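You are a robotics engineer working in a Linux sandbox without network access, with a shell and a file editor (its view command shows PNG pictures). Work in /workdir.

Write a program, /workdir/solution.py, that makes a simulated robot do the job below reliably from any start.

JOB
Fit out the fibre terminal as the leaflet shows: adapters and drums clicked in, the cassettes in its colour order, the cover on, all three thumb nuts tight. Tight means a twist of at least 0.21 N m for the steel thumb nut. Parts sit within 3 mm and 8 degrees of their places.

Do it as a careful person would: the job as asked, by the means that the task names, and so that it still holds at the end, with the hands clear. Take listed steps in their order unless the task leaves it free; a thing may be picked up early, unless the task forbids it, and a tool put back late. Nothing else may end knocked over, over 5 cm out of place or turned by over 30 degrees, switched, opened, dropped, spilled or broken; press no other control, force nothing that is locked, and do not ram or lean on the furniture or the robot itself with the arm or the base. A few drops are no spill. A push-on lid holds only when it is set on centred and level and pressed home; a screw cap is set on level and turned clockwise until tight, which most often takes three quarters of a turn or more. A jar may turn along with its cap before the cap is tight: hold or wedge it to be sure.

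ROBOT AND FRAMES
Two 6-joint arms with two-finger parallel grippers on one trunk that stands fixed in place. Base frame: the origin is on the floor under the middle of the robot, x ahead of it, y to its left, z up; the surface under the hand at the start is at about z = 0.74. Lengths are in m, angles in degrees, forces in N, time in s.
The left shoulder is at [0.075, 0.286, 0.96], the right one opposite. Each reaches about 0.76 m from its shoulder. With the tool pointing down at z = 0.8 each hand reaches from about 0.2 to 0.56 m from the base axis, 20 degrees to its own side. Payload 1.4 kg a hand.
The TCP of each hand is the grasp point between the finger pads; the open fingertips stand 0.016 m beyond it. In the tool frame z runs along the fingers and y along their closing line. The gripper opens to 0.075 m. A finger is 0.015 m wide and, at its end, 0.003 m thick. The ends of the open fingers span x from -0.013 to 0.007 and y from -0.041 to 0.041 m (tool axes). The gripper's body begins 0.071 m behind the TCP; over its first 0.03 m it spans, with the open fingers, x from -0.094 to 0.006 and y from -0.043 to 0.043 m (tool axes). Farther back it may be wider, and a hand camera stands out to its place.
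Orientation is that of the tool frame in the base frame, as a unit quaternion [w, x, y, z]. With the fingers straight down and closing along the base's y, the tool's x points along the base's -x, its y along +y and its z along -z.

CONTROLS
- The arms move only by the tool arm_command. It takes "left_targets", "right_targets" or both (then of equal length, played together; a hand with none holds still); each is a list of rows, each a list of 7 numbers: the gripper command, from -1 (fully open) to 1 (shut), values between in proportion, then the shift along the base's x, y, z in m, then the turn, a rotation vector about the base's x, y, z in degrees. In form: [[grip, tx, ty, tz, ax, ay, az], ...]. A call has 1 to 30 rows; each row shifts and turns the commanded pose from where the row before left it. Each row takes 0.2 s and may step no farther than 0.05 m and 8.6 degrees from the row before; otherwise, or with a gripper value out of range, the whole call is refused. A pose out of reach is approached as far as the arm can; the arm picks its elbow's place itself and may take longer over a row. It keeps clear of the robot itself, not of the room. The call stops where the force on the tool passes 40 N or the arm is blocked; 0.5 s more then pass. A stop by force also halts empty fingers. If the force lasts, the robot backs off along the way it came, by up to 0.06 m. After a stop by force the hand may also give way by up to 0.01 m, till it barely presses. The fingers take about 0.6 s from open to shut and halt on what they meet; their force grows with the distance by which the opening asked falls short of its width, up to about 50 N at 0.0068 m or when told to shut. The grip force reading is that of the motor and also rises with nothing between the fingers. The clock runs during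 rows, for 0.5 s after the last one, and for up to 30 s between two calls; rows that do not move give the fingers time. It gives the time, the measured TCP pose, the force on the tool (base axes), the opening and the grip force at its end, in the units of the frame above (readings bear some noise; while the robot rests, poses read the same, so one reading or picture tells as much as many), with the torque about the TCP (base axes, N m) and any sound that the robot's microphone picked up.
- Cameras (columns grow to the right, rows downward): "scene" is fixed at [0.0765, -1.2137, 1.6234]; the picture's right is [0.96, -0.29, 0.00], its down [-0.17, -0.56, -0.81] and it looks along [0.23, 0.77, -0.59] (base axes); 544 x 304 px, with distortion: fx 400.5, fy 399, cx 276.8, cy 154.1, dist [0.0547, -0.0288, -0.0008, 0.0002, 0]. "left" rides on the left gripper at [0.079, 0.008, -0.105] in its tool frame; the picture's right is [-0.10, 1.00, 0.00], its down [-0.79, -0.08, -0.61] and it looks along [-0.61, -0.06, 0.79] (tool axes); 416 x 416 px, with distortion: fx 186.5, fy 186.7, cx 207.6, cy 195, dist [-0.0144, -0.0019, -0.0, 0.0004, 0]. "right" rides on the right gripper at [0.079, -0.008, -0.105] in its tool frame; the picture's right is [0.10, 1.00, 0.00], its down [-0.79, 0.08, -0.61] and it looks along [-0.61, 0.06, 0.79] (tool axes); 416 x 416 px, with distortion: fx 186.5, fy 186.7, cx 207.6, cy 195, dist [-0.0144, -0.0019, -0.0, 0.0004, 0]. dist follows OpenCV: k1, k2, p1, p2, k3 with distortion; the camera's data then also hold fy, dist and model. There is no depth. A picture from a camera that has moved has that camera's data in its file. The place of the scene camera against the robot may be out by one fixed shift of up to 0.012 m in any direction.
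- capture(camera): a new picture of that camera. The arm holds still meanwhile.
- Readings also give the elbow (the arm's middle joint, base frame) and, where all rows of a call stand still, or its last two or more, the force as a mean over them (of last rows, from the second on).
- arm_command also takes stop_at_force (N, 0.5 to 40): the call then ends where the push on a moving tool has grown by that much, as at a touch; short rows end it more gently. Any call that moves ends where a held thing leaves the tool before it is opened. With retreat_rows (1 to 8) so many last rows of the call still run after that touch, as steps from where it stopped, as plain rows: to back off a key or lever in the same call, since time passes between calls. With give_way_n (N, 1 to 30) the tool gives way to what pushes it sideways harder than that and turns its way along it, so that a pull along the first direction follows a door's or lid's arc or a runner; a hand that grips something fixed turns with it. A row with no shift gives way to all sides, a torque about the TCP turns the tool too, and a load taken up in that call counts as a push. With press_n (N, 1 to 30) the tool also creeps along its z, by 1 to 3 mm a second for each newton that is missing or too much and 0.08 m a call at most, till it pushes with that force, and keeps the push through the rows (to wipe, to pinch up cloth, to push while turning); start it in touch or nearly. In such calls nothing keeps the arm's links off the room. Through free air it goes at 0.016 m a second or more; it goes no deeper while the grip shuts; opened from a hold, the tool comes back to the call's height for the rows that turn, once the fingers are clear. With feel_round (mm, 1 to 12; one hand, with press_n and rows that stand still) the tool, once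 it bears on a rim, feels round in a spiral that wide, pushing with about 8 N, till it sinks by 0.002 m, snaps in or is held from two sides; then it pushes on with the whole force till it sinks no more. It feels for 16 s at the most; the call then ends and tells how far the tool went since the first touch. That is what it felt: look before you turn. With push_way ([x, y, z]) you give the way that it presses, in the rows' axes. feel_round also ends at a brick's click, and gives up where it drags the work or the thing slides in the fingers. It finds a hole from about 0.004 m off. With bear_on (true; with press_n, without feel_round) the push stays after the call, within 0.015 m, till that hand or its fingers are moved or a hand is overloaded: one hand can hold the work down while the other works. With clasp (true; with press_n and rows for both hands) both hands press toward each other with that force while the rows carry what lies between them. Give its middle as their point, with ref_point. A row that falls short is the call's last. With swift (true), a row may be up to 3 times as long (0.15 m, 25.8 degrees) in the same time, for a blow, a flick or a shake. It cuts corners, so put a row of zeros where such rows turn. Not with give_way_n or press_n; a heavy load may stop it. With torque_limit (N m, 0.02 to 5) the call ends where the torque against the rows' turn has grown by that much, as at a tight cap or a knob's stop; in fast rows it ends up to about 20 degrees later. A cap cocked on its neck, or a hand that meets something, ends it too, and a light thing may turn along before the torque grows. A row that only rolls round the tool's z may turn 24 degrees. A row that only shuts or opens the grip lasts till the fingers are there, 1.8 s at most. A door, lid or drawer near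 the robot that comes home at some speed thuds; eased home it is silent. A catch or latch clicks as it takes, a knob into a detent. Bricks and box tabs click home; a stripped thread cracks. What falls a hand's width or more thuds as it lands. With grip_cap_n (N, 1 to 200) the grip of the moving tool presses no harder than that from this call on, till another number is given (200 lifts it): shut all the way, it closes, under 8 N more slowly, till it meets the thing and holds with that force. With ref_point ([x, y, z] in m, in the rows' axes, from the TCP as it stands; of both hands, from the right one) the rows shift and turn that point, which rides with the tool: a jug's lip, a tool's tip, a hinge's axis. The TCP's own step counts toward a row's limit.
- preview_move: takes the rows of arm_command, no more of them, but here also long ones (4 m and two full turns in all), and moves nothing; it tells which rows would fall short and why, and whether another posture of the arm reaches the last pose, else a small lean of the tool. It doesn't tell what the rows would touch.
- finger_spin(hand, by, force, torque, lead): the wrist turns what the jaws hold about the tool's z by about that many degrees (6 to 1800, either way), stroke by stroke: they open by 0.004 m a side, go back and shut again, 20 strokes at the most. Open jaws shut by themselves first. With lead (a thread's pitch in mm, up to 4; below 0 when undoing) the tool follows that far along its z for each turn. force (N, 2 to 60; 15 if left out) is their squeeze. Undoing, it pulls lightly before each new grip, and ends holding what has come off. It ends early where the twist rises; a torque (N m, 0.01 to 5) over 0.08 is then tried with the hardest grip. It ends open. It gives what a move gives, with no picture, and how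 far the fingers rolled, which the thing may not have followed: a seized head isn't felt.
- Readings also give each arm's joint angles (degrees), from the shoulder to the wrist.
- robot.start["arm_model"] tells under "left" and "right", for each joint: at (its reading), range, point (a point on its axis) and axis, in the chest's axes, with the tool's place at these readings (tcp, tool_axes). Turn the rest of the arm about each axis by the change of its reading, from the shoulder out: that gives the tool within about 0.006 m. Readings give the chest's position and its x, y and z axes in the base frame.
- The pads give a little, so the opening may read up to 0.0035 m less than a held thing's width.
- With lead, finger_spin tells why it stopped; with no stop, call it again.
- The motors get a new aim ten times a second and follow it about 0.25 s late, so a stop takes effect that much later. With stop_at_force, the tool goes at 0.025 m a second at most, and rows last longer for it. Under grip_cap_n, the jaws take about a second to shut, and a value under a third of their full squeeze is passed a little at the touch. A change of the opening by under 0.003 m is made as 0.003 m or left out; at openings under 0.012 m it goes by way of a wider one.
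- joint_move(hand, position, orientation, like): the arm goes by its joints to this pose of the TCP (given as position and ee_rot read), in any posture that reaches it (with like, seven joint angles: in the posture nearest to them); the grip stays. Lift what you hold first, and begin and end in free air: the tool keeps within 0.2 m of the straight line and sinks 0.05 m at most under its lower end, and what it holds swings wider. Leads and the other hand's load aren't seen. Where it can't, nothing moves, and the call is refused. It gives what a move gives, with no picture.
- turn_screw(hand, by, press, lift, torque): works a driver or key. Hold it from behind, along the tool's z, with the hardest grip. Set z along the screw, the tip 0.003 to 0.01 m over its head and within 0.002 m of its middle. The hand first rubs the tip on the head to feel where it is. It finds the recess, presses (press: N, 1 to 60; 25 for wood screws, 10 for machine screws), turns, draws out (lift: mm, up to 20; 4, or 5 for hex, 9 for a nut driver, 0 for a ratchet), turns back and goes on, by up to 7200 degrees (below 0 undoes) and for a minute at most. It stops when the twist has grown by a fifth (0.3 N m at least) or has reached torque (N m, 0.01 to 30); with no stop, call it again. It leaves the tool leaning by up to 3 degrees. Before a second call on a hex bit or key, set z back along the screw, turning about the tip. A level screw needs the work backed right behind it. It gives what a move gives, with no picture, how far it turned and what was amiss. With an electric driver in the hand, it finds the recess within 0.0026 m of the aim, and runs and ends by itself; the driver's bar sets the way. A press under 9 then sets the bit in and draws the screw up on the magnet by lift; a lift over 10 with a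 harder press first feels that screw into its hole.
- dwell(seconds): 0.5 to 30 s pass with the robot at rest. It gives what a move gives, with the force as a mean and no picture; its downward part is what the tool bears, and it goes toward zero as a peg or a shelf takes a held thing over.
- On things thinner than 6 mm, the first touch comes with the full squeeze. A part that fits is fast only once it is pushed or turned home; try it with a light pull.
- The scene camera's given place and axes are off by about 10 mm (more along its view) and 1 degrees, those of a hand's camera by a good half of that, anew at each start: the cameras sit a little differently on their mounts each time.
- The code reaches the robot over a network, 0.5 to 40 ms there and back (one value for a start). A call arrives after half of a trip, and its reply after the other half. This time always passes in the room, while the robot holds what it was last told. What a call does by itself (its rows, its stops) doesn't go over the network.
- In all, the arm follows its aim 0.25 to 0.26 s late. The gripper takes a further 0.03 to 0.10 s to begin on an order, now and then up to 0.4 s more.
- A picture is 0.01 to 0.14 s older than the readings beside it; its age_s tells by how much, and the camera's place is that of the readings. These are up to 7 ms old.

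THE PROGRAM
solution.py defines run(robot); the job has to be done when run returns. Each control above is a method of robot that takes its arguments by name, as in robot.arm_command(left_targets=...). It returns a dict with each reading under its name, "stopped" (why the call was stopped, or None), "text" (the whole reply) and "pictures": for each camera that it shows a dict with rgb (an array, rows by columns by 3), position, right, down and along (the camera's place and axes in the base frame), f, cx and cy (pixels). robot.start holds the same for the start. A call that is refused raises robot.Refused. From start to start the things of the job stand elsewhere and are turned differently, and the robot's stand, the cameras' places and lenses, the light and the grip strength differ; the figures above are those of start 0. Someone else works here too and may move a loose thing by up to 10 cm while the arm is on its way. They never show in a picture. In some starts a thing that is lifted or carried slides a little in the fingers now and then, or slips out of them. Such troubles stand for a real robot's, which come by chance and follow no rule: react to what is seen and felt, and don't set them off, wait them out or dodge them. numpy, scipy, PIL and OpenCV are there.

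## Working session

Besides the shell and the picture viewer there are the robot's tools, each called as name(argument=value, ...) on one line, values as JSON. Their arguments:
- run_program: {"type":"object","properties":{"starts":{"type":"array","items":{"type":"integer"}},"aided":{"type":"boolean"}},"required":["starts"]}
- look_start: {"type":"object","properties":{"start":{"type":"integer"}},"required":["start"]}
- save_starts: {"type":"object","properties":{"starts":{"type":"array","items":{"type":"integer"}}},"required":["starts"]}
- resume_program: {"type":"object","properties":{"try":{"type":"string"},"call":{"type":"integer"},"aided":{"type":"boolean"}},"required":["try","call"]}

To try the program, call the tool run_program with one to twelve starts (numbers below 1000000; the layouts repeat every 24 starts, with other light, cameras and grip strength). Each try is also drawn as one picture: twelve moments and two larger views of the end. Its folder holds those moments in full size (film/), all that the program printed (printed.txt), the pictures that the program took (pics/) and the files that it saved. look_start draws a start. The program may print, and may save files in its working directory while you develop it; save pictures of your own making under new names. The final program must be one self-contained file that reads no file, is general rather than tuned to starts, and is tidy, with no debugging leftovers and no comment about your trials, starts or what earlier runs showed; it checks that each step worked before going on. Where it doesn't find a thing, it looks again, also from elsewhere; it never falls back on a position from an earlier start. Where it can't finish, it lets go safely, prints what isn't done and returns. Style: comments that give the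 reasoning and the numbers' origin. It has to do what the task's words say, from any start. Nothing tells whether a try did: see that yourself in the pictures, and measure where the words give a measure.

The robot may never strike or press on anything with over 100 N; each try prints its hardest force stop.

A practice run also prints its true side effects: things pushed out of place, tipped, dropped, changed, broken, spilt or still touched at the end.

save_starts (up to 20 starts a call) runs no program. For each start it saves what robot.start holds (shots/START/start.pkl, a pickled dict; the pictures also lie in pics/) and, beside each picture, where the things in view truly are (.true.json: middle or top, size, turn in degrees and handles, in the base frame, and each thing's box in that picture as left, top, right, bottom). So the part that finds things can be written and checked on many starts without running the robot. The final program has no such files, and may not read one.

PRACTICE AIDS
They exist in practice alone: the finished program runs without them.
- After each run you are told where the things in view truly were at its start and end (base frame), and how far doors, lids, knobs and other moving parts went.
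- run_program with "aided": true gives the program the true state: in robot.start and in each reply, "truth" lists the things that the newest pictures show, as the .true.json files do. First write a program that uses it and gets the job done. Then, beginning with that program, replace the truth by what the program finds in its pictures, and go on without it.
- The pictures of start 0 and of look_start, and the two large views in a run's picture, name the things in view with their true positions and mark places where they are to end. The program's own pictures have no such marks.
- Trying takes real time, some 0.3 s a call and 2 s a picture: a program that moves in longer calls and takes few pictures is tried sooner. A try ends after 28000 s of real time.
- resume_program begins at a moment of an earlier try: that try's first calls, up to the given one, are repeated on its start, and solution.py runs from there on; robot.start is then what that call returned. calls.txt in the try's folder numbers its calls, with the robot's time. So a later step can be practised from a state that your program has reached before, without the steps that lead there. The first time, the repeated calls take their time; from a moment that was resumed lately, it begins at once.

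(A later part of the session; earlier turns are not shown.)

```bash
cd /workdir; cat src/h_plan.py
```

```text
# ---------------------------------------------------------------- planning
#
# Ways to do a thing are compared by cost. One unit is about what ten degrees of
# tilt, 10 mm less leeway or 1.5 mm less room add to the risk.

STAGING, CLEARING = 5.0, 6.0  # costs of putting a part down on the way, and of moving another aside
SPARE = 7  # leeway that fitting needs: the two arms see a place up to so many mm apart


def effort(arm, hold, tools, spare=0.0):
    """Cost of these tool poses for the arm alone; infinite with less than spare leeway."""
    leeway = np.minimum(arm.leeway(tools), arm.leeway(raised(tools, 45)) + 12) - spare
    cost = abs(hold.tilt - 8) / 10 + 1.5 * hold.rough + np.maximum(20 - leeway, 0) / 10
    return np.where(leeway > 0, cost, np.inf)


def crowding(room):
    return np.where(room > 0, 0.7 * np.maximum(4 - room, 0), np.inf)


def over_stroke(costs):
    """A nut needs strokes of 60 degrees about a heading, and is sooner done with 120."""
    def worst(steps):
        return np.max([np.roll(costs, i, -1) for i in range(-steps, steps + 1)], 0)

    return np.minimum(worst(2) + 1.5, worst(4))


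def pinches(thing, mount):
    """Holds on a fallen part, each with a cost. All have the jaws nearly square to two of its faces.

    The part is let go at another tilt, which turns it towards upright; from there it has
    to right itself, or be taken again. The less it leans and the less it falls, the better;
    well beyond a right angle it only falls back on its head.
    """
    kind, R = thing.kind, thing.lie[:3, :3]
    body = (kind.skin[0] - kind.middle) @ R.T
    centre = apply(thing.lie, kind.middle)[2]
    floor = FLOOR * thing.aboard - thing.pose[2, 3]
    tilts = np.arange(-63, 50, 7)
    turns = pointing(0, tilts * DEG)
    tips = (FINGERTIPS @ turns.transpose(0, 2, 1))[..., 2].min(1)
    hand = hand_points(WIDEST, mount)
    hand = hand[hand[:, 2] < 0]
    least = tips - ((hand @ turns.transpose(0, 2, 1))[..., 2] - 4 - 0.04 * np.linalg.norm(hand - TIP[:3, 3], axis=1)).min(1)
    for heading in range(0, 360, 10):
        across = rot(2, heading * DEG)[:, 1]
        faces = abs(across @ R)
        skew = np.arccos(min(max(np.hypot(*faces[:2]), faces[2]) if kind.round else faces.max(), 1)) / DEG
        width = np.ptp(body @ across) + 1
        if skew > 22 or width > 64:
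            continue
        for tilt, depth in itertools.product((-24, -12, 0, 12, 24, 36, 46), (7, 1)):
            hold = Hold(width, max(centre - depth, floor + 0.5), tilt, [heading])
            hold.slack = np.clip(width - 6, 4, 11)
            part = inverse(hold.poses[0]) @ thing.lie
            lean = np.arccos(np.clip(turns[:, 2] @ part[:3, 2], -1, 1)) / DEG
            hang = np.maximum(tips - (apply(part, kind.skin[0]) @ turns[:, 2].T).min(0), 0)
            costs = lean / 12 + 5 * (lean > 106) + np.maximum(least - hang, 0) / 12 + abs(tilts - 8) / 40
            i = costs.argmin()
            hold.release = Hold(width, max(least[i], hang[i]) + 2, tilts[i], kind.holds[0].headings / DEG)
            yield hold, costs[i] + skew / 8 + (depth < 5)


class Job(Handling):
    """Decides, again after every action, what brings the leaflet's next step nearer."""

    def __init__(self, robot):
        super().__init__(robot)
        self.steps = leaflet_steps()
        self.fitters = {}  # kinds that only these arms can get hold of
        self.errand = None  # a part that the housing has made way for, and the housing as it stood
        self.refusal = robot.Refused
        self.leniency = defaultdict(int)  # degrees of tilt beyond a kind's steepest, where nothing else helps
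        self.searches = 0
        self.unrest, self.chance = 0, np.random.default_rng(0)

    def varied(self, costs):
        """After setbacks the costs get a random share, so that the same attempt is not repeated."""
        return costs + 0.8 * min(self.unrest, 4) * self.chance.random(np.shape(costs))

    def open_steps(self):
        steps = [[seat for seat in step if not seat.fast] for step in self.steps]
        return [step for step in steps if step]

    # ---- grips

    def rated(self, arm, tools, opening, costs, own=None, ignored=()):
        """These costs with those of the hand's surroundings, and the loose things in its way."""
        costs, good, blockers = costs.copy(), np.flatnonzero(np.isfinite(costs)), defaultdict(list)
        movable = [thing for thing in self.loose if thing is not own and thing not in ignored]
        room = self.clearance(arm, tools[good], opening, self.obstacles(*movable, *ignored), own)
        good, room = good[room > 0], room[room > 0]
        costs[np.setdiff1d(np.arange(len(costs)), good)] = np.inf
        for thing in movable:
            if len(good) and apart(tools[good], thing.pose).min() < thing.kind.radius + 150:
                free = self.clearance(arm, tools[good], opening, [thing], own)
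                room = np.where(free > 0, np.minimum(room, free), room)
                for i in good[free <= 0]:
                    blockers[i].append(thing)
                    costs[i] += CLEARING
        costs[good] += crowding(room)
        return costs, blockers

    def grips(self, holds, pose, gape, own=None, spare=0.0, strokes=False, ignored=()):
        """The best grip for each arm and hold on a part at this pose, the cheapest first."""
        found = []
        for arm, hold in itertools.product(self.arms, holds):
            tools = pose @ hold.poses
            costs = effort(arm, hold, tools, spare)
            costs, blockers = self.rated(arm, tools, min(hold.width + gape, WIDEST), costs, own, ignored)
            costs = over_stroke(costs) if strokes else costs
            costs = self.varied(costs + abs(backward(arm.shoulder, tools)[0][:, 5]) / (120 * DEG))
            i = costs.argmin()
            if np.isfinite(costs[i]):
                found.append(Grip(costs[i], arm, hold, hold.headings[i], blockers[i]))
        return sorted(found, key=lambda grip: grip.cost)

    def picks(self, thing):
        if not thing.fallen:
            return self.grips(thing.kind.holds, thing.pose, GAPE, thing)
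        costs = dict(pinches(thing, self.arms[0].mount))
        picks = [grip._replace(cost=grip.cost / 2 + costs[grip.hold]) for grip in self.grips(costs, thing.pose, GAPE, thing)]
        return sorted(picks, key=lambda grip: grip.cost)[:4]

    def fitting_holds(self, kind):
        return [hold for hold in kind.holds if not hold.rough and hold.tilt <= kind.steepest + self.leniency[kind]]

    def fits(self, seat):
        return self.grips(self.fitting_holds(seat.kind), self.place_of(seat, 0), RELEASE,
                          spare=SPARE, strokes=seat.kind is NUT, ignored=[seat.thing])

    # ---- moving parts about

    def free_spots(self, thing, keep_clear=()):
        """Poses on the table with room for a part, and a cost for being tight or far."""
        kind = thing.kind
        yaws = [0] if kind.round else np.arange(0, 180, 22.5) * DEG
        spots = flat(*mesh(np.arange(self.table[0][0] + 30, 640, 25), span(620, 25), yaws))
        spots = spots[self.on_table(kind, spots) > (-20 if kind is COVER else 15)]
        for old in thing.former + [thing.pose] * (not thing.held):
            spots = spots[(apart(spots, old) > 30) | (abs(wrapped(yaw_of(spots) - yaw_of(old), np.pi)) * (not kind.round) > 15 * DEG)]
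        room = np.full(len(spots), 80.0)
        for other in self.obstacles(thing) + list(keep_clear):
            room = np.minimum(room, other.gap(kind, spots))
            spots, room = spots[room > 14], room[room > 14]
        return spots, self.varied(np.maximum(45 - room, 0) / 12 + apart(spots, thing.pose) / 400)

    def best_spot(self, thing, picks, fits, keep_clear=()):
        """The cheapest (cost, pick, pose) to put a part down so that one of the fits can follow, or
        at least so that their arm can fetch it. Without fits, either arm should be able to."""
        spots, base = self.free_spots(thing, keep_clear)
        own = [fit.arm for fit in fits] or self.arms
        nexts = [(fit.arm, fit.hold, fit.cost) for fit in fits]
        nexts += [(arm, hold, 2 * STAGING * bool(fits)) for arm in set(own) for hold in thing.kind.holds[1:len(TILTS)]]
        efforts, checked = {}, {}

        def hoped(arm, hold):
            if (arm, hold) not in efforts:
                efforts[arm, hold] = effort(arm, hold, spots[:, None] @ hold.poses, spare=8)
            return efforts[arm, hold].min(1)

        def actual(arm, hold, i):
            if (arm, hold, i) not in checked:
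                tools, opening = spots[i] @ hold.poses, hold.width + GAPE + 4
                costs, blockers = self.rated(arm, tools, opening, efforts[arm, hold][i], thing, [thing])
                costs[list(blockers)] = np.inf
                checked[arm, hold, i] = costs.min(), hold.headings[costs.argmin()]
            return checked[arm, hold, i]

        # Reach alone gives a least cost for all at once; the room for the hand is checked from the best on.
        firsts = np.array([pick.cost + base + hoped(pick.arm, pick.hold.release) for pick in picks])
        seconds = np.array([extra + hoped(arm, hold) for arm, hold, extra in nexts])
        best = (np.inf, None, None)
        for _ in range(600 if len(spots) else 0):
            totals = firsts.min(0) + seconds.min(0)
            i = totals.argmin()
            if totals[i] >= best[0] - 0.3:
                break
            a, b = firsts[:, i].argmin(), seconds[:, i].argmin()
            cost, heading = actual(picks[a].arm, picks[a].hold.release, i)
            firsts[a, i] = picks[a].cost + base[i] + cost
            seconds[b, i] = nexts[b][2] + actual(*nexts[b][:2], i)[0]
            if firsts[a, i] + seconds[b, i] < best[0]:
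                best = (firsts[a, i] + seconds[b, i], picks[a], spots[i] @ flat(0, 0, heading))
        return best

    def best_rake(self, thing):
        """The cheapest (cost, arm, tool, shift, blockers) to draw a part towards an arm."""
        kind, options = thing.kind, []
        # A part that is higher than it is wide may tip, so it is only raked when it is far off.
        far = min(apart(thing.pose, frame(arm.shoulder)) for arm in self.arms) > 560
        for arm in self.arms if far or kind.height < 2 * kind.half.min() else ():
            home = (arm.shoulder - thing.pose[:3, 3]) * [1, 1, 0]
            heading, distance = np.arctan2(-home[1], -home[0]), np.linalg.norm(home)
            points = apply(thing.pose, kind.handles)
            point = points[np.argmax(points @ home)]
            yaw, tilt, roll = mesh(heading + span(20, 20) * DEG, np.arange(10, 59, 8) * DEG, span(84, 28) * DEG)
            tools = frame(R=pointing(yaw, tilt, roll)) @ inverse(TIP)
            tools = moved(tools, point - np.outer(tip_height(tools), UP))
            for turn, length in itertools.product(span(60, 20) * DEG, (45, 90, 135)):
                shift = rot(2, turn) @ home * length / distance
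                gain = min(distance - np.linalg.norm(home - shift), distance - 480)
                swept = self.trail(thing, point, shift)
                hit = [t for t in self.obstacles(thing) if t.gap(kind, swept).min() < min(8, t.gap(kind, swept[:1])[0] - 2)]
                if gain < 15 or not set(hit) <= set(self.loose) or self.on_table(kind, swept).min() < 0:
                    continue
                leeway = np.minimum(arm.leeway(tools), arm.leeway(moved(tools, shift)))
                costs = np.where(leeway > 0, tilt / DEG / 15 + np.maximum(15 - leeway, 0) / 8, np.inf)
                costs[np.argsort(costs)[12:]] = np.inf
                blockers = defaultdict(list)
                for share in (0, 0.5, 1):
                    costs, more = self.rated(arm, raised(moved(tools, share * shift), 4), SHUT, costs, ignored=[thing])
                    for i, things in more.items():
                        blockers[i] += things
                i = costs.argmin()
                options.append((self.varied(costs[i] + CLEARING * len(hit) - gain / 25), arm, tools[i], shift, hit + blockers[i]))
        return min(options, key=lambda option: option[0], default=(np.inf,) * 5)

    @staticmethod
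    def trail(thing, point, shift):
        """Poses of a part that is drawn by a point: it trails behind like a cart."""
        poses, count = [thing.pose], int(np.linalg.norm(shift) / 9)
        for _ in range(count):
            lever = (point - poses[-1][:3, 3]) * [1, 1, 0]
            turn = np.cross(lever, shift / count)[2] / (lever @ lever + 0.6 * thing.kind.radius ** 2)
            poses.append(frame(point + shift / count) @ flat(0, 0, turn) @ frame(-point) @ poses[-1])
            point = point + shift / count
        return np.array(poses)

    def transfer(self, thing, fits=(), keep_clear=(), waiting=()):
        """One action towards having the part at a better place. Those waiting for that
        are not moved for it in turn."""
        waiting = {thing, *waiting}
        picks = [pick for pick in self.picks(thing) if not waiting & set(pick.blockers)]
        cost, pick, spot = self.best_spot(thing, picks, fits, keep_clear) if picks else (np.inf, None, None)
        if pick and not pick.blockers:
            DEV('PLAN stage', thing.kind.name, pick.arm.name, pick.hold.tilt, DEV.xyw(thing.pose), '->', DEV.xyw(spot), cost)  #dbg
            thing.former.append(thing.pose)
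            self.errand = self.errand if self.errand and self.errand[0].kind is not thing.kind else None
            self.take(thing, pick)
            return self.put(pick.arm, spot)
        if picks and not pick and fits and not {pick.arm for pick in picks} & {fit.arm for fit in fits}:
            # There is no room to pass it over, so the housing comes to an arm that can take it.
            self.fitters[thing.kind] = {pick.arm for pick in picks}
            return self.relocate()
        if thing.aboard:  # the housing is brought to where a capsule could be fitted at that place
            thing.former.append(thing.pose)
            if len(thing.former) > 2:
                self.disbelieve(thing, "cannot be got hold of")
            x, y, _ = (inverse(self.housing.pose) @ thing.pose)[:3, 3]
            return self.relocate(steps=[[Seat("fallen part", CAPSULE, x, y, RIM, RIM)]])
        cost, arm, tool, shift, blockers = self.best_rake(thing)
        if np.isfinite(cost) and not blockers and (thing.fallen or thing.pose[2, 3] < 2):
            DEV('PLAN rake', thing.kind.name, arm.name, DEV.xyw(thing.pose), shift, DEV.xyw(tool)[4], cost)  #dbg
            return self.rake(thing, arm, tool, shift)
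        blockers = pick.blockers if pick else [t for t in blockers if t not in waiting] if np.isfinite(cost) else []
        if blockers:
            way = [Thing(thing.kind, moved(thing.pose, share * (0 if pick else shift))) for share in (0, 0.5, 1)]
            return self.transfer(blockers[0], (), [*keep_clear, *way], waiting)
        home = (min(SHOULDERS.values(), key=lambda s: abs(s[1] - thing.pose[1, 3])) - thing.pose[:3, 3]) * [1, 1, 0]
< truncated lines 264-321 >
...odes[6000::5]]
        if away_from:
            room = np.min([thing.gap(HOUSING, poses[nodes]) for thing in away_from], 0)
            nodes = nodes[room > np.clip(room[0] + 40, 30, 75)]
        for old in self.housing.former:
            nodes = nodes[misplaced(poses[nodes], old) > 18]
        if len(steps) > 1 and steps[-2][0].kind is COVER:  # with the cover on, the walls cannot be held
            steps = steps[:-2] + [steps[-2] + steps[-1]]
        scores, alive = self.varied(lengths[nodes] / 80), np.arange(len(nodes))
        for n, step in enumerate(steps):
            if not len(alive):
                break
            costs = np.array([self.seat_costs(seat, poses[nodes[alive]]) for seat in step])
            served = np.isfinite(costs).all(0)
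            if n == 0 and not away_from:
                in_part = np.isfinite(costs).any(0) & (step[0].kind is not COVER)
                scores[alive] += np.where(served, 0, np.where(in_part, 10, np.inf))
            alive = alive[served]
            scores[alive] += costs[:, served].mean(0) / 4 - 2
        scores[alive] -= 4
        if not np.isfinite(scores).any():
            self.fitters.clear()
            for kind in {seat.kind for seat in steps[0] if not away_from}:
                self.leniency[kind] += 7
            raise Trouble("there is no better place for the housing")
        DEV('PLAN place', DEV.xyw(self.housing.pose), '->', DEV.xyw(poses[nodes[scores.argmin()]]), lengths[nodes[scores.argmin()]], 'all' * (scores.argmin() in alive), len(nodes))  #dbg
        return nodes[scores.argmin()]

    def relocate(self, away_from=None, steps=None):
        """Slide the housing to a better place, clearing the way and changing grips as needed."""
        self.housing.former.append(self.housing.pose)
        poses, lengths, before = self.housing_paths()
        node = self.choose_place(poses, lengths, away_from, steps or self.open_steps())
        path = [node]
        while before[path[0]] >= 0:
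            path.insert(0, before[path[0]])
        path = poses[path]
        lane = [Thing(HOUSING, pose) for pose in path[::2]] + [Thing(HOUSING, path[-1])]
        for _ in range(16):
            path = path[misplaced(path, self.housing.pose).argmin():]
            ahead = np.array([self.housing.pose, *path[min(1, len(path) - 1):]])
            self.find_lost()
            hit = [t for t in self.loose if t.gap(HOUSING, ahead).min() < min(14, t.gap(HOUSING, ahead[:1])[0] - 2)]
            if not hit:
                grip, count = self.best_slide(ahead)
                hit = grip.blockers
            if hit:
                self.transfer(hit[0], keep_clear=lane, waiting=[self.housing])
            else:
                DEV('PLAN slide', grip.arm.name, grip.hold.tilt, count, len(ahead))  #dbg
                self.slide(grip, ahead[:count])
                if count == len(ahead):
                    return

    def best_slide(self, path):
        """The grip on the housing that serves best along the path, and for how many of its poses."""
        options = []
        for arm, hold in itertools.product(self.arms, BY_HANDLE if self.covered else HOUSING.holds):
            for heading, pose in zip(hold.headings, hold.poses):
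                tools = path @ pose
                inside = [t for t in self.obstacles() if t.seat or t.aboard or t is self.housing]
                room = self.clearance(arm, tools[:1], hold.width + 20, inside)
                costs = effort(arm, hold, tools, spare=8) + crowding(room)
                count = int(np.isfinite(costs).cumprod().sum())
                if count > 1:
                    costs, blockers = self.rated(arm, tools[:count], hold.width + 20, costs[:count], ignored=inside)
                    count = int(np.isfinite(costs).cumprod().sum())
                    count = min([i for i in blockers if i > 1] + [count])
                if count > 1:
                    # A pull or push through the middle turns the housing least against the pads.
                    way = (path[count - 1] - path[0])[:2, 3]
                    lever = (tools[0] - path[0])[:2, 3]
                    skew = abs(lever[0] * way[1] - lever[1] * way[0]) / (np.linalg.norm(way) + 40)
                    cost = self.varied(costs[:count].mean() + skew / 50 + 8 * (1 - count / len(path)))
                    options.append((Grip(cost, arm, hold, heading, blockers[0] + blockers[1]), count))
        if not options:
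            raise Trouble("the housing cannot be held")
        return min(options, key=lambda option: option[0].cost)

    # ---- missing parts

    def find_lost(self):
        if self.housing_in_doubt:
            self.seek_housing(self.nearest_arm(self.housing.pose[:3, 3]))
            self.housing_in_doubt = False
        if self.lost:
            thing, self.lost = self.lost, None
            self.look_for(thing.kind, thing.pose[:3, 3] * [1, 1, 0])

    def look_for(self, kind, place):
        """Look round a place for a part, standing or else fallen."""
        arm, shots, known = self.nearest_arm(place), [], sum(t.kind is kind for t in self.things)
        for turn in (0, 60, -60):
            shots.append(self.look_at(arm, place, 245, turn))
            self.take_stock(shots[-1:])
            if sum(t.kind is kind for t in self.things) > known:
                return self.tumbled.discard(kind)
        pose = None if kind is COVER else self.hunt(kind, place, shots)
        if pose is not None:
            self.enter(kind, pose)

    def enter(self, kind, pose):
        """Take note of a part that has been found after a fall. It may have fallen onto its seat."""
        thing, middle = Thing(kind, levelled(pose)), apply(pose, kind.middle)
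        self.things.append(thing)
        self.tumbled.discard(kind)
        upright = pose[2, 2] > np.cos(15 * DEG)
        for seat in self.open_steps()[0]:
            x, y, z = apply(inverse(self.place_of(seat, 0)), middle) - kind.middle
            square = kind.round or abs(wrapped(yaw_of(pose) - yaw_of(self.housing.pose), np.pi)) < 8 * DEG
            if seat.kind is kind and not seat.thing and upright and square and np.hypot(x, y) < 3.5 and z < seat.depth + 4:
                return self.assign(seat, thing)
        thing.aboard = bool(HOUSING.beyond(self.housing.pose, middle) < 0)
        if thing.aboard or not upright:
            thing.pose = flat(*middle[:2], yaw_of(pose), apply(pose, kind.skin[0])[:, 2].max() - kind.height)
            thing.lie = inverse(thing.pose) @ pose

    def search(self, kind):
        """Look over the whole table for a part, and closer where something odd shows.
        After each third search in vain the housing is moved, as it may hide the part."""
        shots, known = self.survey(), len(self.things)
        self.take_stock(shots)
        if len(self.things) == known and kind is not COVER:
            for point in self.suspects(self.clues(shots, kind), np.r_[np.mean(self.table, 0), 0], 640, 4):
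                if len(self.things) == known:
                    self.look_for(kind, point * [1, 1, 0])
        if len(self.things) == known:
            self.searches += 1
            if self.searches % 3 == 0:
                self.mirages = []
                rear = apply(self.housing.pose, HOUSING.corners)[:, 0].max()
                self.relocate(away_from=[Thing(NUT, flat(rear, self.housing.pose[1, 3]))])
            raise Trouble(f"the {kind.name} is not to be seen")

    # ---- the job

    def advance(self, seats):
        """One action for these seats, which may be fitted in any order."""
        self.find_lost()
        for thing in self.things:
            if thing.fallen:
                return self.transfer(thing)
        for seat in seats:
            if seat.thing:
                return self.secure(seat)
        if self.errand:
            wanted, place = self.errand
            near = [t for t in self.loose if t.kind is wanted.kind and apart(t.pose, wanted.pose) < 200]
            if near:
                return self.transfer(min(near, key=lambda t: apart(t.pose, wanted.pose)), keep_clear=[place])
            self.errand = None
        if seats[0].kind is COVER:  # once it is on, the housing is twice as high and hard to move
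            if NUT in self.missing:
                return self.search(NUT)
            margin = [Thing(HOUSING, moved(self.housing.pose, 35 * way)) for way in circle(4)]
            for thing in (thing for thing in self.loose if thing.kind is NUT):
                if self.housing.gap(NUT, thing.pose[None])[0] < 35 or not self.picks(thing):
                    return self.transfer(thing, keep_clear=margin)
        options, stray = [], []
        picks = {thing: self.picks(thing) for thing in self.loose if any(seat.kind is thing.kind for seat in seats)}
        if not picks:
            return self.search(seats[0].kind)
        for order, seat in enumerate(seats):
            fits = self.fits(seat)
            if seat.kind is COVER and not all(self.fits(nut) for nut in self.steps[-1]):
                continue
            for thing in picks:
                if thing.kind is seat.kind and fits:
                    stray.append((not picks[thing], fits[0].cost, thing, fits))
                    options += [(pick.cost + fit.cost + 0.3 * order, thing, pick, seat, fit, fits)
                                for pick, fit in itertools.product(picks[thing], fits)
                                if pick.arm is fit.arm and pick.hold is fit.hold]
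        if not stray:
            return self.relocate()
        if not options:
            return self.transfer(*min(stray, key=lambda option: option[:2])[2:])
        cost, thing, pick, seat, fit, fits = min(options, key=lambda option: option[0])
        if cost > 7 and self.best_spot(thing, picks[thing], fits)[0] + STAGING < cost:
            return self.transfer(thing, fits)
        blockers = pick.blockers + fit.blockers
        if set(blockers) - {thing}:
            return self.transfer((set(blockers) - {thing}).pop(), keep_clear=[self.housing, thing], waiting=[thing])
        DEV('PLAN fit', seat.name, pick.arm.name, pick.hold.tilt, pick.cost, fit.cost)  #dbg
        self.take(thing, pick)
        (self.start_thread if seat.kind is NUT else self.fit)(seat, fit)

    def secure(self, seat):
        """Press home a part that is on its seat but has not clicked or is not right down."""
        if seat.kind is NUT:
            fits = [fit for fit in self.fits(seat) if not fit.blockers]
            return self.screw(seat, fits[0]) if fits else self.relocate()
        options = []
        for arm in self.arms:
            yaw, tilt = mesh(np.arange(0, 360, 15) * DEG, np.array([0, 8, 16, 24]) * DEG)
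            tools = frame(R=pointing(yaw, tilt)) @ inverse(TIP)
            tools = seat.pose @ moved(tools, seat.kind.button - np.outer(tip_height(tools), UP))
            world = self.housing.pose @ tools
            costs = np.where(arm.leeway(world) > 0, tilt / DEG / 10 + np.maximum(20 - arm.leeway(world), 0) / 10, np.inf)
            costs = self.varied(self.rated(arm, raised(world, 3), SHUT, costs, ignored=[seat.thing])[0])
            options.append((costs.min(), arm, tools[costs.argmin()]))
        cost, arm, tool = min(options, key=lambda option: option[0])
        if not np.isfinite(cost):
            return self.relocate()
        seat.tries += 1
        clicked = self.poke(seat, arm, tool)
        # A part that is right down and has borne the hardest push twice cannot click any more.
        seat.fast = seat.fast and (clicked or seat.tries > 1)

    def recover(self):
        """Put down whatever is held. What is caught stays where it is, or it would lift the housing."""
        for arm in (arm for arm in self.arms if arm.thing):
            if arm.opening < arm.hold.width - 7:
                self.dropped(arm)
            thing, seat, self.engaged = arm.thing, self.engaged, None
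            if arm.load[2, 3] < OVER_POSTS - 10:
                start = arm.goal = arm.tool
                with contextlib.suppress(Stopped):
                    arm.line(raised(start, 17))
                DEV('test lift', arm.tool[2, 3] - start[2, 3])  #dbg
                if arm.tool[2, 3] - start[2, 3] < 7:
                    arm.line(start)
                    self.let_go(arm, seat)
                    return None if seat else self.lose_sight(thing, tumbled=True)
            spot = self.best_spot(thing, [Grip(0, arm, arm.hold, 0, [])], ())[2]
            self.put(arm, self.taken_from if spot is None else spot)

    def get_bearings(self):
        """Map the table and all that is loose on it, with a second round if something is missing."""
        if self.table:
            self.seek_housing(self.nearest_arm(self.housing.pose[:3, 3]))
        else:
            self.calibrate()
        shots = self.survey()
        self.things = [thing for thing in self.things if thing not in self.loose or thing.fallen]
        self.map_table(shots)
        self.take_stock(shots)
        if self.missing:
            self.take_stock(self.survey())

    def attempt(self, action):
        """Whether the action went through without a setback."""
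        try:
            action()
            return True
        except (Trouble, self.refusal) as trouble:
            print("Setback:", trouble)
            DEV('TROUBLE', trouble)  #dbg
            self.unrest += 1
            return False
        except Exception:  #dbg
            DEV.crash()  #dbg
            self.unrest += 1  #dbg

    def work(self):
        """Go on till all is done, or till 30 actions in a row have brought no part home."""
        if not any(self.attempt(self.get_bearings) for _ in range(3)):
            return
        idle, done = 0, 0
        while self.open_steps() and idle < 30:
            if self.attempt(self.recover):
                # When nothing has worked for long, the map itself may be wrong.
                stale = idle in (12, 22) and self.unrest > 8
                self.attempt(self.get_bearings if stale else lambda: self.advance(self.open_steps()[0]))
            count = sum(seat.fast for step in self.steps for seat in step)
            idle, self.unrest = idle + 1, self.unrest + 0.5 * (idle > 6)
            if count > done:
                idle, done, self.unrest, self.housing.former = 0, count, 0, []

    def finish(self):
        """Leave nothing in the hands, and both of them clear of the work."""
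        any(self.attempt(self.recover) for _ in range(3))
        for arm in self.arms:
            any(self.attempt(lambda: self.park(arm)) for _ in range(2))


def run(robot):
    robot = DEV.watch(robot)  #dbg
    job = Job(robot)
    DEV.job(job)  #dbg
    try:
        job.work()
    finally:
        job.finish()
    left = [seat.name for step in job.open_steps() for seat in step]
    print("Not done: " + ", ".join(left) if left else "The terminal is fitted out.")
    DEV.save()  #dbg
```

```bash
cd /workdir; sed -n 262,324p src/h_plan.py
```

```text
            return self.transfer(blockers[0], (), [*keep_clear, *way], waiting)
        home = (min(SHOULDERS.values(), key=lambda s: abs(s[1] - thing.pose[1, 3])) - thing.pose[:3, 3]) * [1, 1, 0]
        way = [Thing(thing.kind, moved(thing.pose, home * length / np.linalg.norm(home))) for length in (0, 60, 120, 180)]
        if min(t.gap(HOUSING, self.housing.pose[None])[0] for t in way) > 70:
            self.disbelieve(thing, "is out of reach")
        self.errand = (thing, Thing(HOUSING, self.housing.pose))
        self.relocate(away_from=way)

    # ---- moving the housing

    def seat_costs(self, seat, poses):
        """Cost of fitting a seat with the housing at each pose, with leeway to spare."""
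        seats = list(itertools.chain(*self.steps))
        seats = seats[:seats.index(seat)] if seat in seats else []
        around_it = [Thing(HOUSING, np.eye(4))] + [Thing(other.kind, other.pose) for other in seats]
        best = np.full(len(poses), np.inf)
        for arm, hold in itertools.product(self.fitters.get(seat.kind, self.arms), self.fitting_holds(seat.kind)):
            tools = seat.pose @ hold.poses
            crowded = crowding(self.clearance(arm, tools, hold.width + RELEASE, around_it) - 0.3)
            # A part on the other arm's side has to be passed over, which for the cover takes much room.
            if all(t.pose[1, 3] * arm.side < -130 for t in self.loose if t.kind is seat.kind):
                crowded += STAGING * (3 if seat.kind is COVER else 0.7)
            near = np.flatnonzero(apart(poses @ seat.pose, frame(arm.shoulder)) < 540 + 3.5 * hold.tilt)
            for part in np.array_split(near, len(near) // 500 + 1):
                costs = np.full((len(part), len(tools)), np.inf)
                usable = np.isfinite(crowded)
                costs[:, usable] = effort(arm, hold, poses[part, None] @ tools[usable], 2 * SPARE) + crowded[usable]
                best[part] = np.minimum(best[part], (over_stroke(costs) if seat.kind is NUT else costs).min(1))
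        return best

    def housing_paths(self):
        """Cheapest ways (mm) to slide the housing to the poses of a grid about its own."""
        x, y, yaw = *self.housing.pose[:2, 3], yaw_of(self.housing.pose)
        xs, ys, yaws = x + span(200, 16), y + span(340, 20), yaw + np.arange(36) * 10 * DEG
        poses = flat(*np.meshgrid(xs, ys, yaws, indexing="ij"))
        toll = np.where(self.on_table(HOUSING, poses) > -15, 1.0, np.inf)
        for thing in self.fixtures + self.loose:
            now = thing.gap(HOUSING, self.housing.pose[None])[0]
            # The footprint repeats after half a turn.
            room = np.stack([thing.gap(HOUSING, row[:, :18].reshape(-1, 4, 4)).reshape(-1, 18) for row in poses])
            room = np.tile(room, 2)
            price = np.inf if thing in self.fixtures else 25 if thing.kind is COVER else 6
            toll += np.where(room < min(8 if thing in self.fixtures else 18, now - 1), price, np.maximum(30 - room, 0) / 30)
        index = np.arange(toll.size).reshape(toll.shape)
        padded = np.pad(np.pad(index, ((1, 1), (1, 1), (0, 0)), "edge"), ((0, 0), (0, 0), (1, 1)), "wrap")
        links = []
        for i, j, k in itertools.product(range(3), repeat=3):
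            to = padded[i:i + len(xs), j:j + len(ys), k:k + len(yaws)]
            cost = (1 + np.linalg.norm(np.multiply([i - 1, j - 1, k - 1], [16, 20, 26]))) * toll.ravel()[to]
            good = np.isfinite(cost + toll) & (to != index)
            links.append(np.c_[cost[good], index[good], to[good]])
        cost, a, b = np.vstack(links).T
        start = index[len(xs) // 2, len(ys) // 2, 0]
        lengths, before = csgraph.dijkstra(csr_matrix((cost, (a, b)), (toll.size,) * 2), indices=start, return_predecessors=True)
        return poses.reshape(-1, 4, 4), lengths, before

    def choose_place(self, poses, lengths, away_from, steps):
        """The pose for the housing that serves the most of the steps to come, soonest."""
        nodes = np.argsort(lengths)[:np.isfinite(lengths).sum()]
        nodes = np.r_[nodes[:6000], nodes[6000::5]]
        if away_from:
            room = np.min([thing.gap(HOUSING, poses[nodes]) for thing in away_from], 0)
            nodes = nodes[room > np.clip(room[0] + 40, 30, 75)]
```

```bash
cd /workdir; sed -n 1,300p src/g_hands.py
```

```text
# ---------------------------------------------------------------- handling

Grip = namedtuple("Grip", "cost arm hold heading blockers")
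GAPE, RELEASE = 14, 9  # how much wider than a part the jaws open to take it, and to leave it
# The jaws fix a part but for a slide between the pads and a pitch about their closing line.
# Spreads in level axes at the pads: for fitting a picture, and of what is likely to be the case.
BETWEEN_PADS = np.array([8, 0.4, 8, 0.5 * DEG, 15 * DEG, 1 * DEG])
AS_TAKEN = np.array([2, 0.5, 1, 0.3 * DEG, 1.2 * DEG, 0.5 * DEG])
AS_BEFORE = np.array([0.3, 0.2, 0.5, 0.2 * DEG, 1 * DEG, 0.2 * DEG])
SLID = np.array([2, 0.5, 6, 0.3 * DEG, 12 * DEG, 0.5 * DEG])
SEATED = np.array([0.4, 0.4, 5, 2 * DEG, 2 * DEG, 1 * DEG])
TIGHT = 0.38  # N m: the 0.21 asked for, and a margin for the joints' friction
ASIDES = (0, 0, 1.5, -1.5, 3, -3)  # of one landing after another
OVER_POSTS = 86  # a part's underside at this height clears all of the open housing


def tool_for(grip, pose):
    return pose @ flat(0, 0, grip.heading) @ grip.hold.pose


def tip_height(tool):
    return apply(tool, FINGERTIPS)[..., 2].min(-1)


class Handling(Bench):
    """The motions: take, put down, fit, press, screw, rake and slide."""

    def __init__(self, robot):
        super().__init__(robot)
        self.lost = None  # the part that has just gone missing
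        self.housing_in_doubt = False
        self.taken_from = None  # where the part in hand lay
        self.engaged = None  # the seat that it has touched

    # ---- seeing what is at hand

    def refind(self, shot, thing, reach):
        """Take a loose part's pose from this picture. One that is not there is forgotten."""
        if thing.fallen:
            pose, sureness = self.sight_fallen(shot, thing, reach)
        else:
            pose, sureness = self.sight(shot, thing.kind, thing.pose, reach, self.screens(thing))
        DEV('refind', thing.kind.name, DEV.six(step_to(thing.pose, pose)), sureness)  #dbg
        if sureness < SURE:
            self.disbelieve(thing, "is not where it was")
        thing.pose = pose

    def disbelieve(self, thing, why):
        self.mirages.append(thing)
        self.lose(thing, why)

    def lose_sight(self, thing, tumbled=False):
        self.forget(thing)
        self.lost = thing
        if tumbled or thing.fallen:
            self.tumbled.add(thing.kind)

    def lose(self, thing, why, tumbled=False):
        self.lose_sight(thing, tumbled)
        raise Trouble(f"the {thing.kind.name} {why}")

    def refind_neighbours(self, shot, thing):
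        """Places from different pictures disagree by up to 15 mm, too much for the fingers' room."""
        for other in self.loose + [self.strip]:
            if other is not thing and not other.fallen and other.gap(thing.kind, thing.pose[None])[0] < 45:
                pose, sureness = self.sight(shot, other.kind, other.pose, 14, self.screens(other))
                if sureness > SURE and apart(pose, thing.pose) > 15:
                    other.pose = pose
        if self.housing.gap(thing.kind, thing.pose[None])[0] < 45:
            pose = self.sight_housing(shot, 15)
            self.set_housing(self.housing.pose if pose is None else levelled(pose))
        if thing.kind is NUT and not thing.fallen and STRIP.beyond(self.strip.pose, thing.pose[:3, 3]) < 3:
            self.disbelieve(thing, "is only a screw of the strip")

    def check_grip(self, arm, shot):
        """Measure the held part, which may have slid in the fingers or out of them.
        False if the picture should show it and does not."""
        if arm.opening < arm.hold.width - 7:
            self.dropped(arm)
        kind, fresh = arm.thing.kind, arm.seen is None
        core = apply(arm.load, kind.corners / 2 + kind.height / 4 * UP)
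        if arm.thing.fallen or (not fresh and shot.shows(core, self.screens()).sum() < 0.7 * shot.shows(core).sum()):
            return True
        pads = frame([0, 0, 8], pointing(0, arm.hold.tilt * DEG).T)
        part = inverse(pads) @ (arm.grip if fresh else arm.seen)
        spread = [step_to(part, nudged(np.eye(4), step) @ part) for step in np.diag(BETWEEN_PADS)]

        def search(xs, zs, pitches):
            x, z, pitch = mesh(xs, zs, np.multiply(pitches, DEG))
            poses = shot.tool @ pads @ frame(np.c_[x, 0 * x, z], rot(1, pitch)) @ part
            pose, share = shot.search(kind.shape, poses, spread, tries=2)
            change = step_to(np.eye(4), inverse(shot.tool @ pads) @ pose @ inverse(part))
            return share - 0.006 * np.linalg.norm(change[:3]) - 0.002 * abs(change[4]) / DEG, change, pose

        near = search(span(4, 0.7) if fresh else [0], [0], [0])
        far = search(span(12, 1), span(10, 2), span(6, 1.5) if kind is COVER else span(24, 4))
        merit, change, pose = far if far[0] > near[0] + 0.05 else near
        DEV.fit(shot, kind.name, pose, merit, 'grip')  #dbg
        if merit > 0.35:
            step = self.believed(change, kind, (inverse(pads) @ arm.mount)[:3, 3], AS_TAKEN if fresh else AS_BEFORE)
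            DEV('grip', kind.name, arm.opening, DEV.six(change), near[0], far[0], '=>', DEV.six(step))  #dbg
            move = nudged(pads, step) @ inverse(pads)
            arm.grip, arm.seen = move @ arm.grip, inverse(shot.tool) @ pose if fresh else move @ arm.seen
        else:  #dbg
            DEV('grip unseen', kind.name, arm.opening, near[0], far[0])  #dbg
        arm.thing.pose = arm.load
        return merit > 0.35

    @staticmethod
    def believed(change, kind, sight, usual):
        """The likeliest true step behind one that a picture shows: a usual one or, once in twenty, a slide.

        A picture places a part to 0.5 mm across the line of sight; its distance and tilt
        it judges by the outline, and so the worse the smaller the part is.
        """
        noise = np.diag(np.repeat([0.5, 45 * DEG / kind.radius], 3) ** 2)
        noise[:3, :3] += np.outer(sight, sight) / (sight @ sight) * (0.5 + 70 / kind.radius) ** 2
        options = []
        for spread, odds in ((usual, 1), (SLID, 0.05)):
            total = noise + np.diag(spread ** 2)
            pull = np.linalg.solve(total, change)
            options.append((change @ pull + np.linalg.slogdet(total)[1] - 2 * np.log(odds), spread ** 2 * pull))
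        return min(options, key=lambda option: option[0])[1]

    def dropped(self, arm):
        thing = arm.thing
        thing.pose, arm.thing, arm.weight = arm.load, None, 0.0
        self.lose(thing, "has left the fingers", tumbled=True)

    def check_housing(self, shot, reach, others=()):
        """Take the housing's pose as this arm sees it, so that the arm's own errors drop out."""
        pose = self.sight_housing(shot, reach, others)
        if pose is None:
            self.housing_in_doubt = True
            raise Trouble("the housing is not where it was")
        self.set_housing(pose)

    def observe(self, arm, reach):
        """Measure the held part and the housing in one picture."""
        shot = self.look(arm)
        if not self.check_grip(arm, shot):
            raise Trouble(f"the {arm.thing.kind.name} does not sit well in the fingers")
        self.check_housing(shot, reach, [(arm.thing.kind.shape, arm.load)])
        DEV.truly(self, arm)  #dbg

    # ---- taking and putting down

    def take(self, thing, grip):
        arm, hold, kind = grip.arm, grip.hold, thing.kind
        opening = min(hold.width + GAPE, WIDEST)
        near = kind.height - hold.tip + 5
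        self.travel(arm, raised(tool_for(grip, thing.pose), near + 40), opening)
        for reach in (24, 6):
            shot, before = self.look(arm), thing.pose
            self.refind(shot, thing, reach)
            if reach > 6:
                self.refind_neighbours(shot, thing)
            # A round part, or one turned by half a turn, may come back with another heading.
            grip = grip._replace(heading=grip.heading + self.same_heading(kind, before, thing.pose))
            tool = tool_for(grip, thing.pose)
            if arm.leeway(tool) < -4 or self.clearance(arm, tool[None], opening, self.obstacles(), thing)[0] < -2:
                raise Trouble(f"the {kind.name} cannot be taken as planned")
            arm.settle(raised(tool, near), (1.5, 1.5, 2.5), 3)
        # The fingertips feel for the table, or the cover's top, which pictures place less well.
        ground = thing.pose[2, 3] + LID if kind is COVER else FLOOR * thing.aboard
        sunk, error = raised(tool, ground - tip_height(tool)), 0
        if tip_height(tool) < ground + 25 and self.clearance(arm, sunk[None], opening, self.obstacles(thing))[0] > -1:
            arm.touch(raised(sunk, -1))
            error = np.clip(tip_height(arm.tool) - ground + 0.5, -7, 7)
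        if tool[2, 3] - sunk[2, 3] > 0.5:
            arm.settle(raised(tool, error), (2, 2, 1), 3)
        part = raised(thing.pose @ flat(0, 0, grip.heading), error)
        self.grasp(arm, thing, hold, part)
        DEV('took', kind.name, 'error', error, arm.opening, DEV.six(step_to(inverse(hold.pose), arm.grip)))  #dbg
        self.lift(arm)
        if not self.check_grip(arm, self.look(arm)):
            raise Trouble(f"the {kind.name} does not sit well in the fingers")

    def lift(self, arm):
        """Raise a part by 35 mm. The soft arm trails by up to 10; with the housing in tow, by 25."""
        start = arm.goal
        with contextlib.suppress(Stopped):
            arm.line(raised(start, 35))
        DEV('lifted', arm.thing.kind.name, arm.tool[2, 3] - start[2, 3])  #dbg
        if arm.tool[2, 3] - start[2, 3] < 17:
            thing, self.housing_in_doubt = arm.thing, True
            arm.touch(start, 0)
            self.let_go(arm)
            self.disbelieve(thing, "does not come free")

    @staticmethod
    def same_heading(kind, before, after):
        turn = yaw_of(before) - yaw_of(after)
        return turn if kind.round else np.pi * np.round(turn / np.pi)

    def grasp(self, arm, thing, hold, part):
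        """Shut the jaws on a part at this pose. They centre it and turn it square to them."""
        arm.jaws(SHUT, grip_cap_n=200)
        if abs(arm.opening - hold.width + 1) > hold.slack:
            arm.jaws(hold.width + GAPE)
            arm.line(raised(arm.goal, 40))
            self.disbelieve(thing, "was not gripped properly")
        ideal = inverse(hold.pose)
        free = [0, 1, 1, 1, 0, 0] if hold.turn else [1, 0, 1, 0, 1, 0]
        arm.grip = nudged(ideal, step_to(ideal, inverse(arm.tool) @ part) * free)
        if thing.fallen:
            hold.release.width, arm.grip = arm.opening + 1, inverse(hold.release.pose)
        arm.thing, arm.hold, arm.seen, thing.held, thing.aboard = thing, hold.release, None, True, False
        arm.weight = 2.0 * (thing.kind is COVER)
        self.taken_from, self.engaged = levelled(part), None

    def let_go(self, arm, seat=None):
        """Open, on the table or on a seat, and rise clear of the part."""
        thing, arm.weight = arm.thing, 0.0
        thing.pose, thing.held, arm.thing = levelled(arm.load), False, None
        if seat:
            self.assign(seat, thing)
        arm.jaws(arm.hold.width + (RELEASE if seat else GAPE))
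        arm.line(raised(arm.goal, max(thing.kind.height - arm.hold.tip, 0) + 35))

    def put(self, arm, pose):
        """Stand the held part on the table."""
        thing = arm.thing
        self.travel(arm, raised(pose @ inverse(arm.grip), 45))
        self.check_grip(arm, self.look(arm))
        tool = pose @ inverse(arm.grip)
        arm.settle(raised(tool, 12), (3, 3, 3), 2)
        arm.touch(raised(tool, -2), 2)
        self.let_go(arm)
        if thing.fallen:
            return self.lose_sight(thing)
        self.refind(self.look(arm), thing, 12)

    # ---- fitting

    def place_of(self, seat, heading):
        return self.housing.pose @ seat.pose @ flat(0, 0, heading)

    def over(self, seat, grip, height=0.0):
        """The tool pose that has the held part so high over its seat."""
        return raised(self.place_of(seat, grip.heading) @ inverse(grip.arm.grip), height)

    def offset(self, seat, grip):
        return step_to(self.place_of(seat, grip.heading), grip.arm.load)

    def bring(self, seat, grip):
        """Carry the held part to above the housing, and check that it can go down from there."""
        arm, high = grip.arm, max(OVER_POSTS - seat.pose[2, 3], seat.depth + 22)
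        self.travel(arm, self.over(seat, grip, high))
        self.observe(arm, 15)
        tool = self.over(seat, grip)
        room = self.clearance(arm, tool[None], arm.hold.width + RELEASE, self.obstacles())[0]
        if arm.leeway(tool) < 0 or room < -2.5:
            DEV('cannot', arm.leeway(tool), room)  #dbg
            raise Trouble(f"the {seat.name} cannot be fitted as it is held")
        arm.settle(self.over(seat, grip, high - 8), (2, 2, 3), 2)

    def land(self, seat, grip, aside=0.0):
        """Measure again from just above the guides, and set the part on them, so far aside
        along the tool's x, which pictures judge least well."""
        def tool(height):
            return self.over(seat, grip, seat.depth + height) @ frame([aside, 0, 0])

        grip.arm.settle(tool(6), tries=2)
        self.observe(grip.arm, 5)
        grip.arm.settle(tool(5), tries=2)
        self.engaged = seat
        grip.arm.touch(tool(-3), 2 if seat.kind is NUT else 3)
        DEV('landed', DEV.six(self.offset(seat, grip)), 'depth', seat.depth)  #dbg

    def fit(self, seat, grip):
        """Bring the held part to its seat, ease it into the guides, and press it home."""
        arm = grip.arm

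        def height():
            return self.offset(seat, grip)[2]

        self.bring(seat, grip)
        entered = max(seat.depth - 5.5, 2.5)
        for aside in ASIDES:
            self.land(seat, grip, aside)
            for force, sense in ((1.5, 1), (2.2, -1), (2.9, 1)):
                if height() > entered:
                    tool = self.over(seat, grip, min(height(), seat.depth) - 3) @ frame([aside, 0, 0])
                    self.wiggle(arm, tool, force, sense)
                    DEV('wiggled', DEV.six(self.offset(seat, grip)))  #dbg
            if height() <= entered:
                # So far down, a part is either in its guides or 9 mm or more beside them.
                self.observe(arm, 2.5)
                DEV('inside', DEV.six(self.offset(seat, grip)))  #dbg
                if height() <= entered + 1.5 and np.hypot(*self.offset(seat, grip)[:2]) < 6.5:
                    break
        else:
            raise Trouble(f"the {seat.name} does not enter its guides")
        # The guides now tell the part's place better than any picture.
        middle = apply(self.place_of(seat, grip.heading), height() * UP)
        arm.grip = inverse(arm.tool) @ frame(middle, arm.load[:3, :3])
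        arm.touch(self.over(seat, grip))
```

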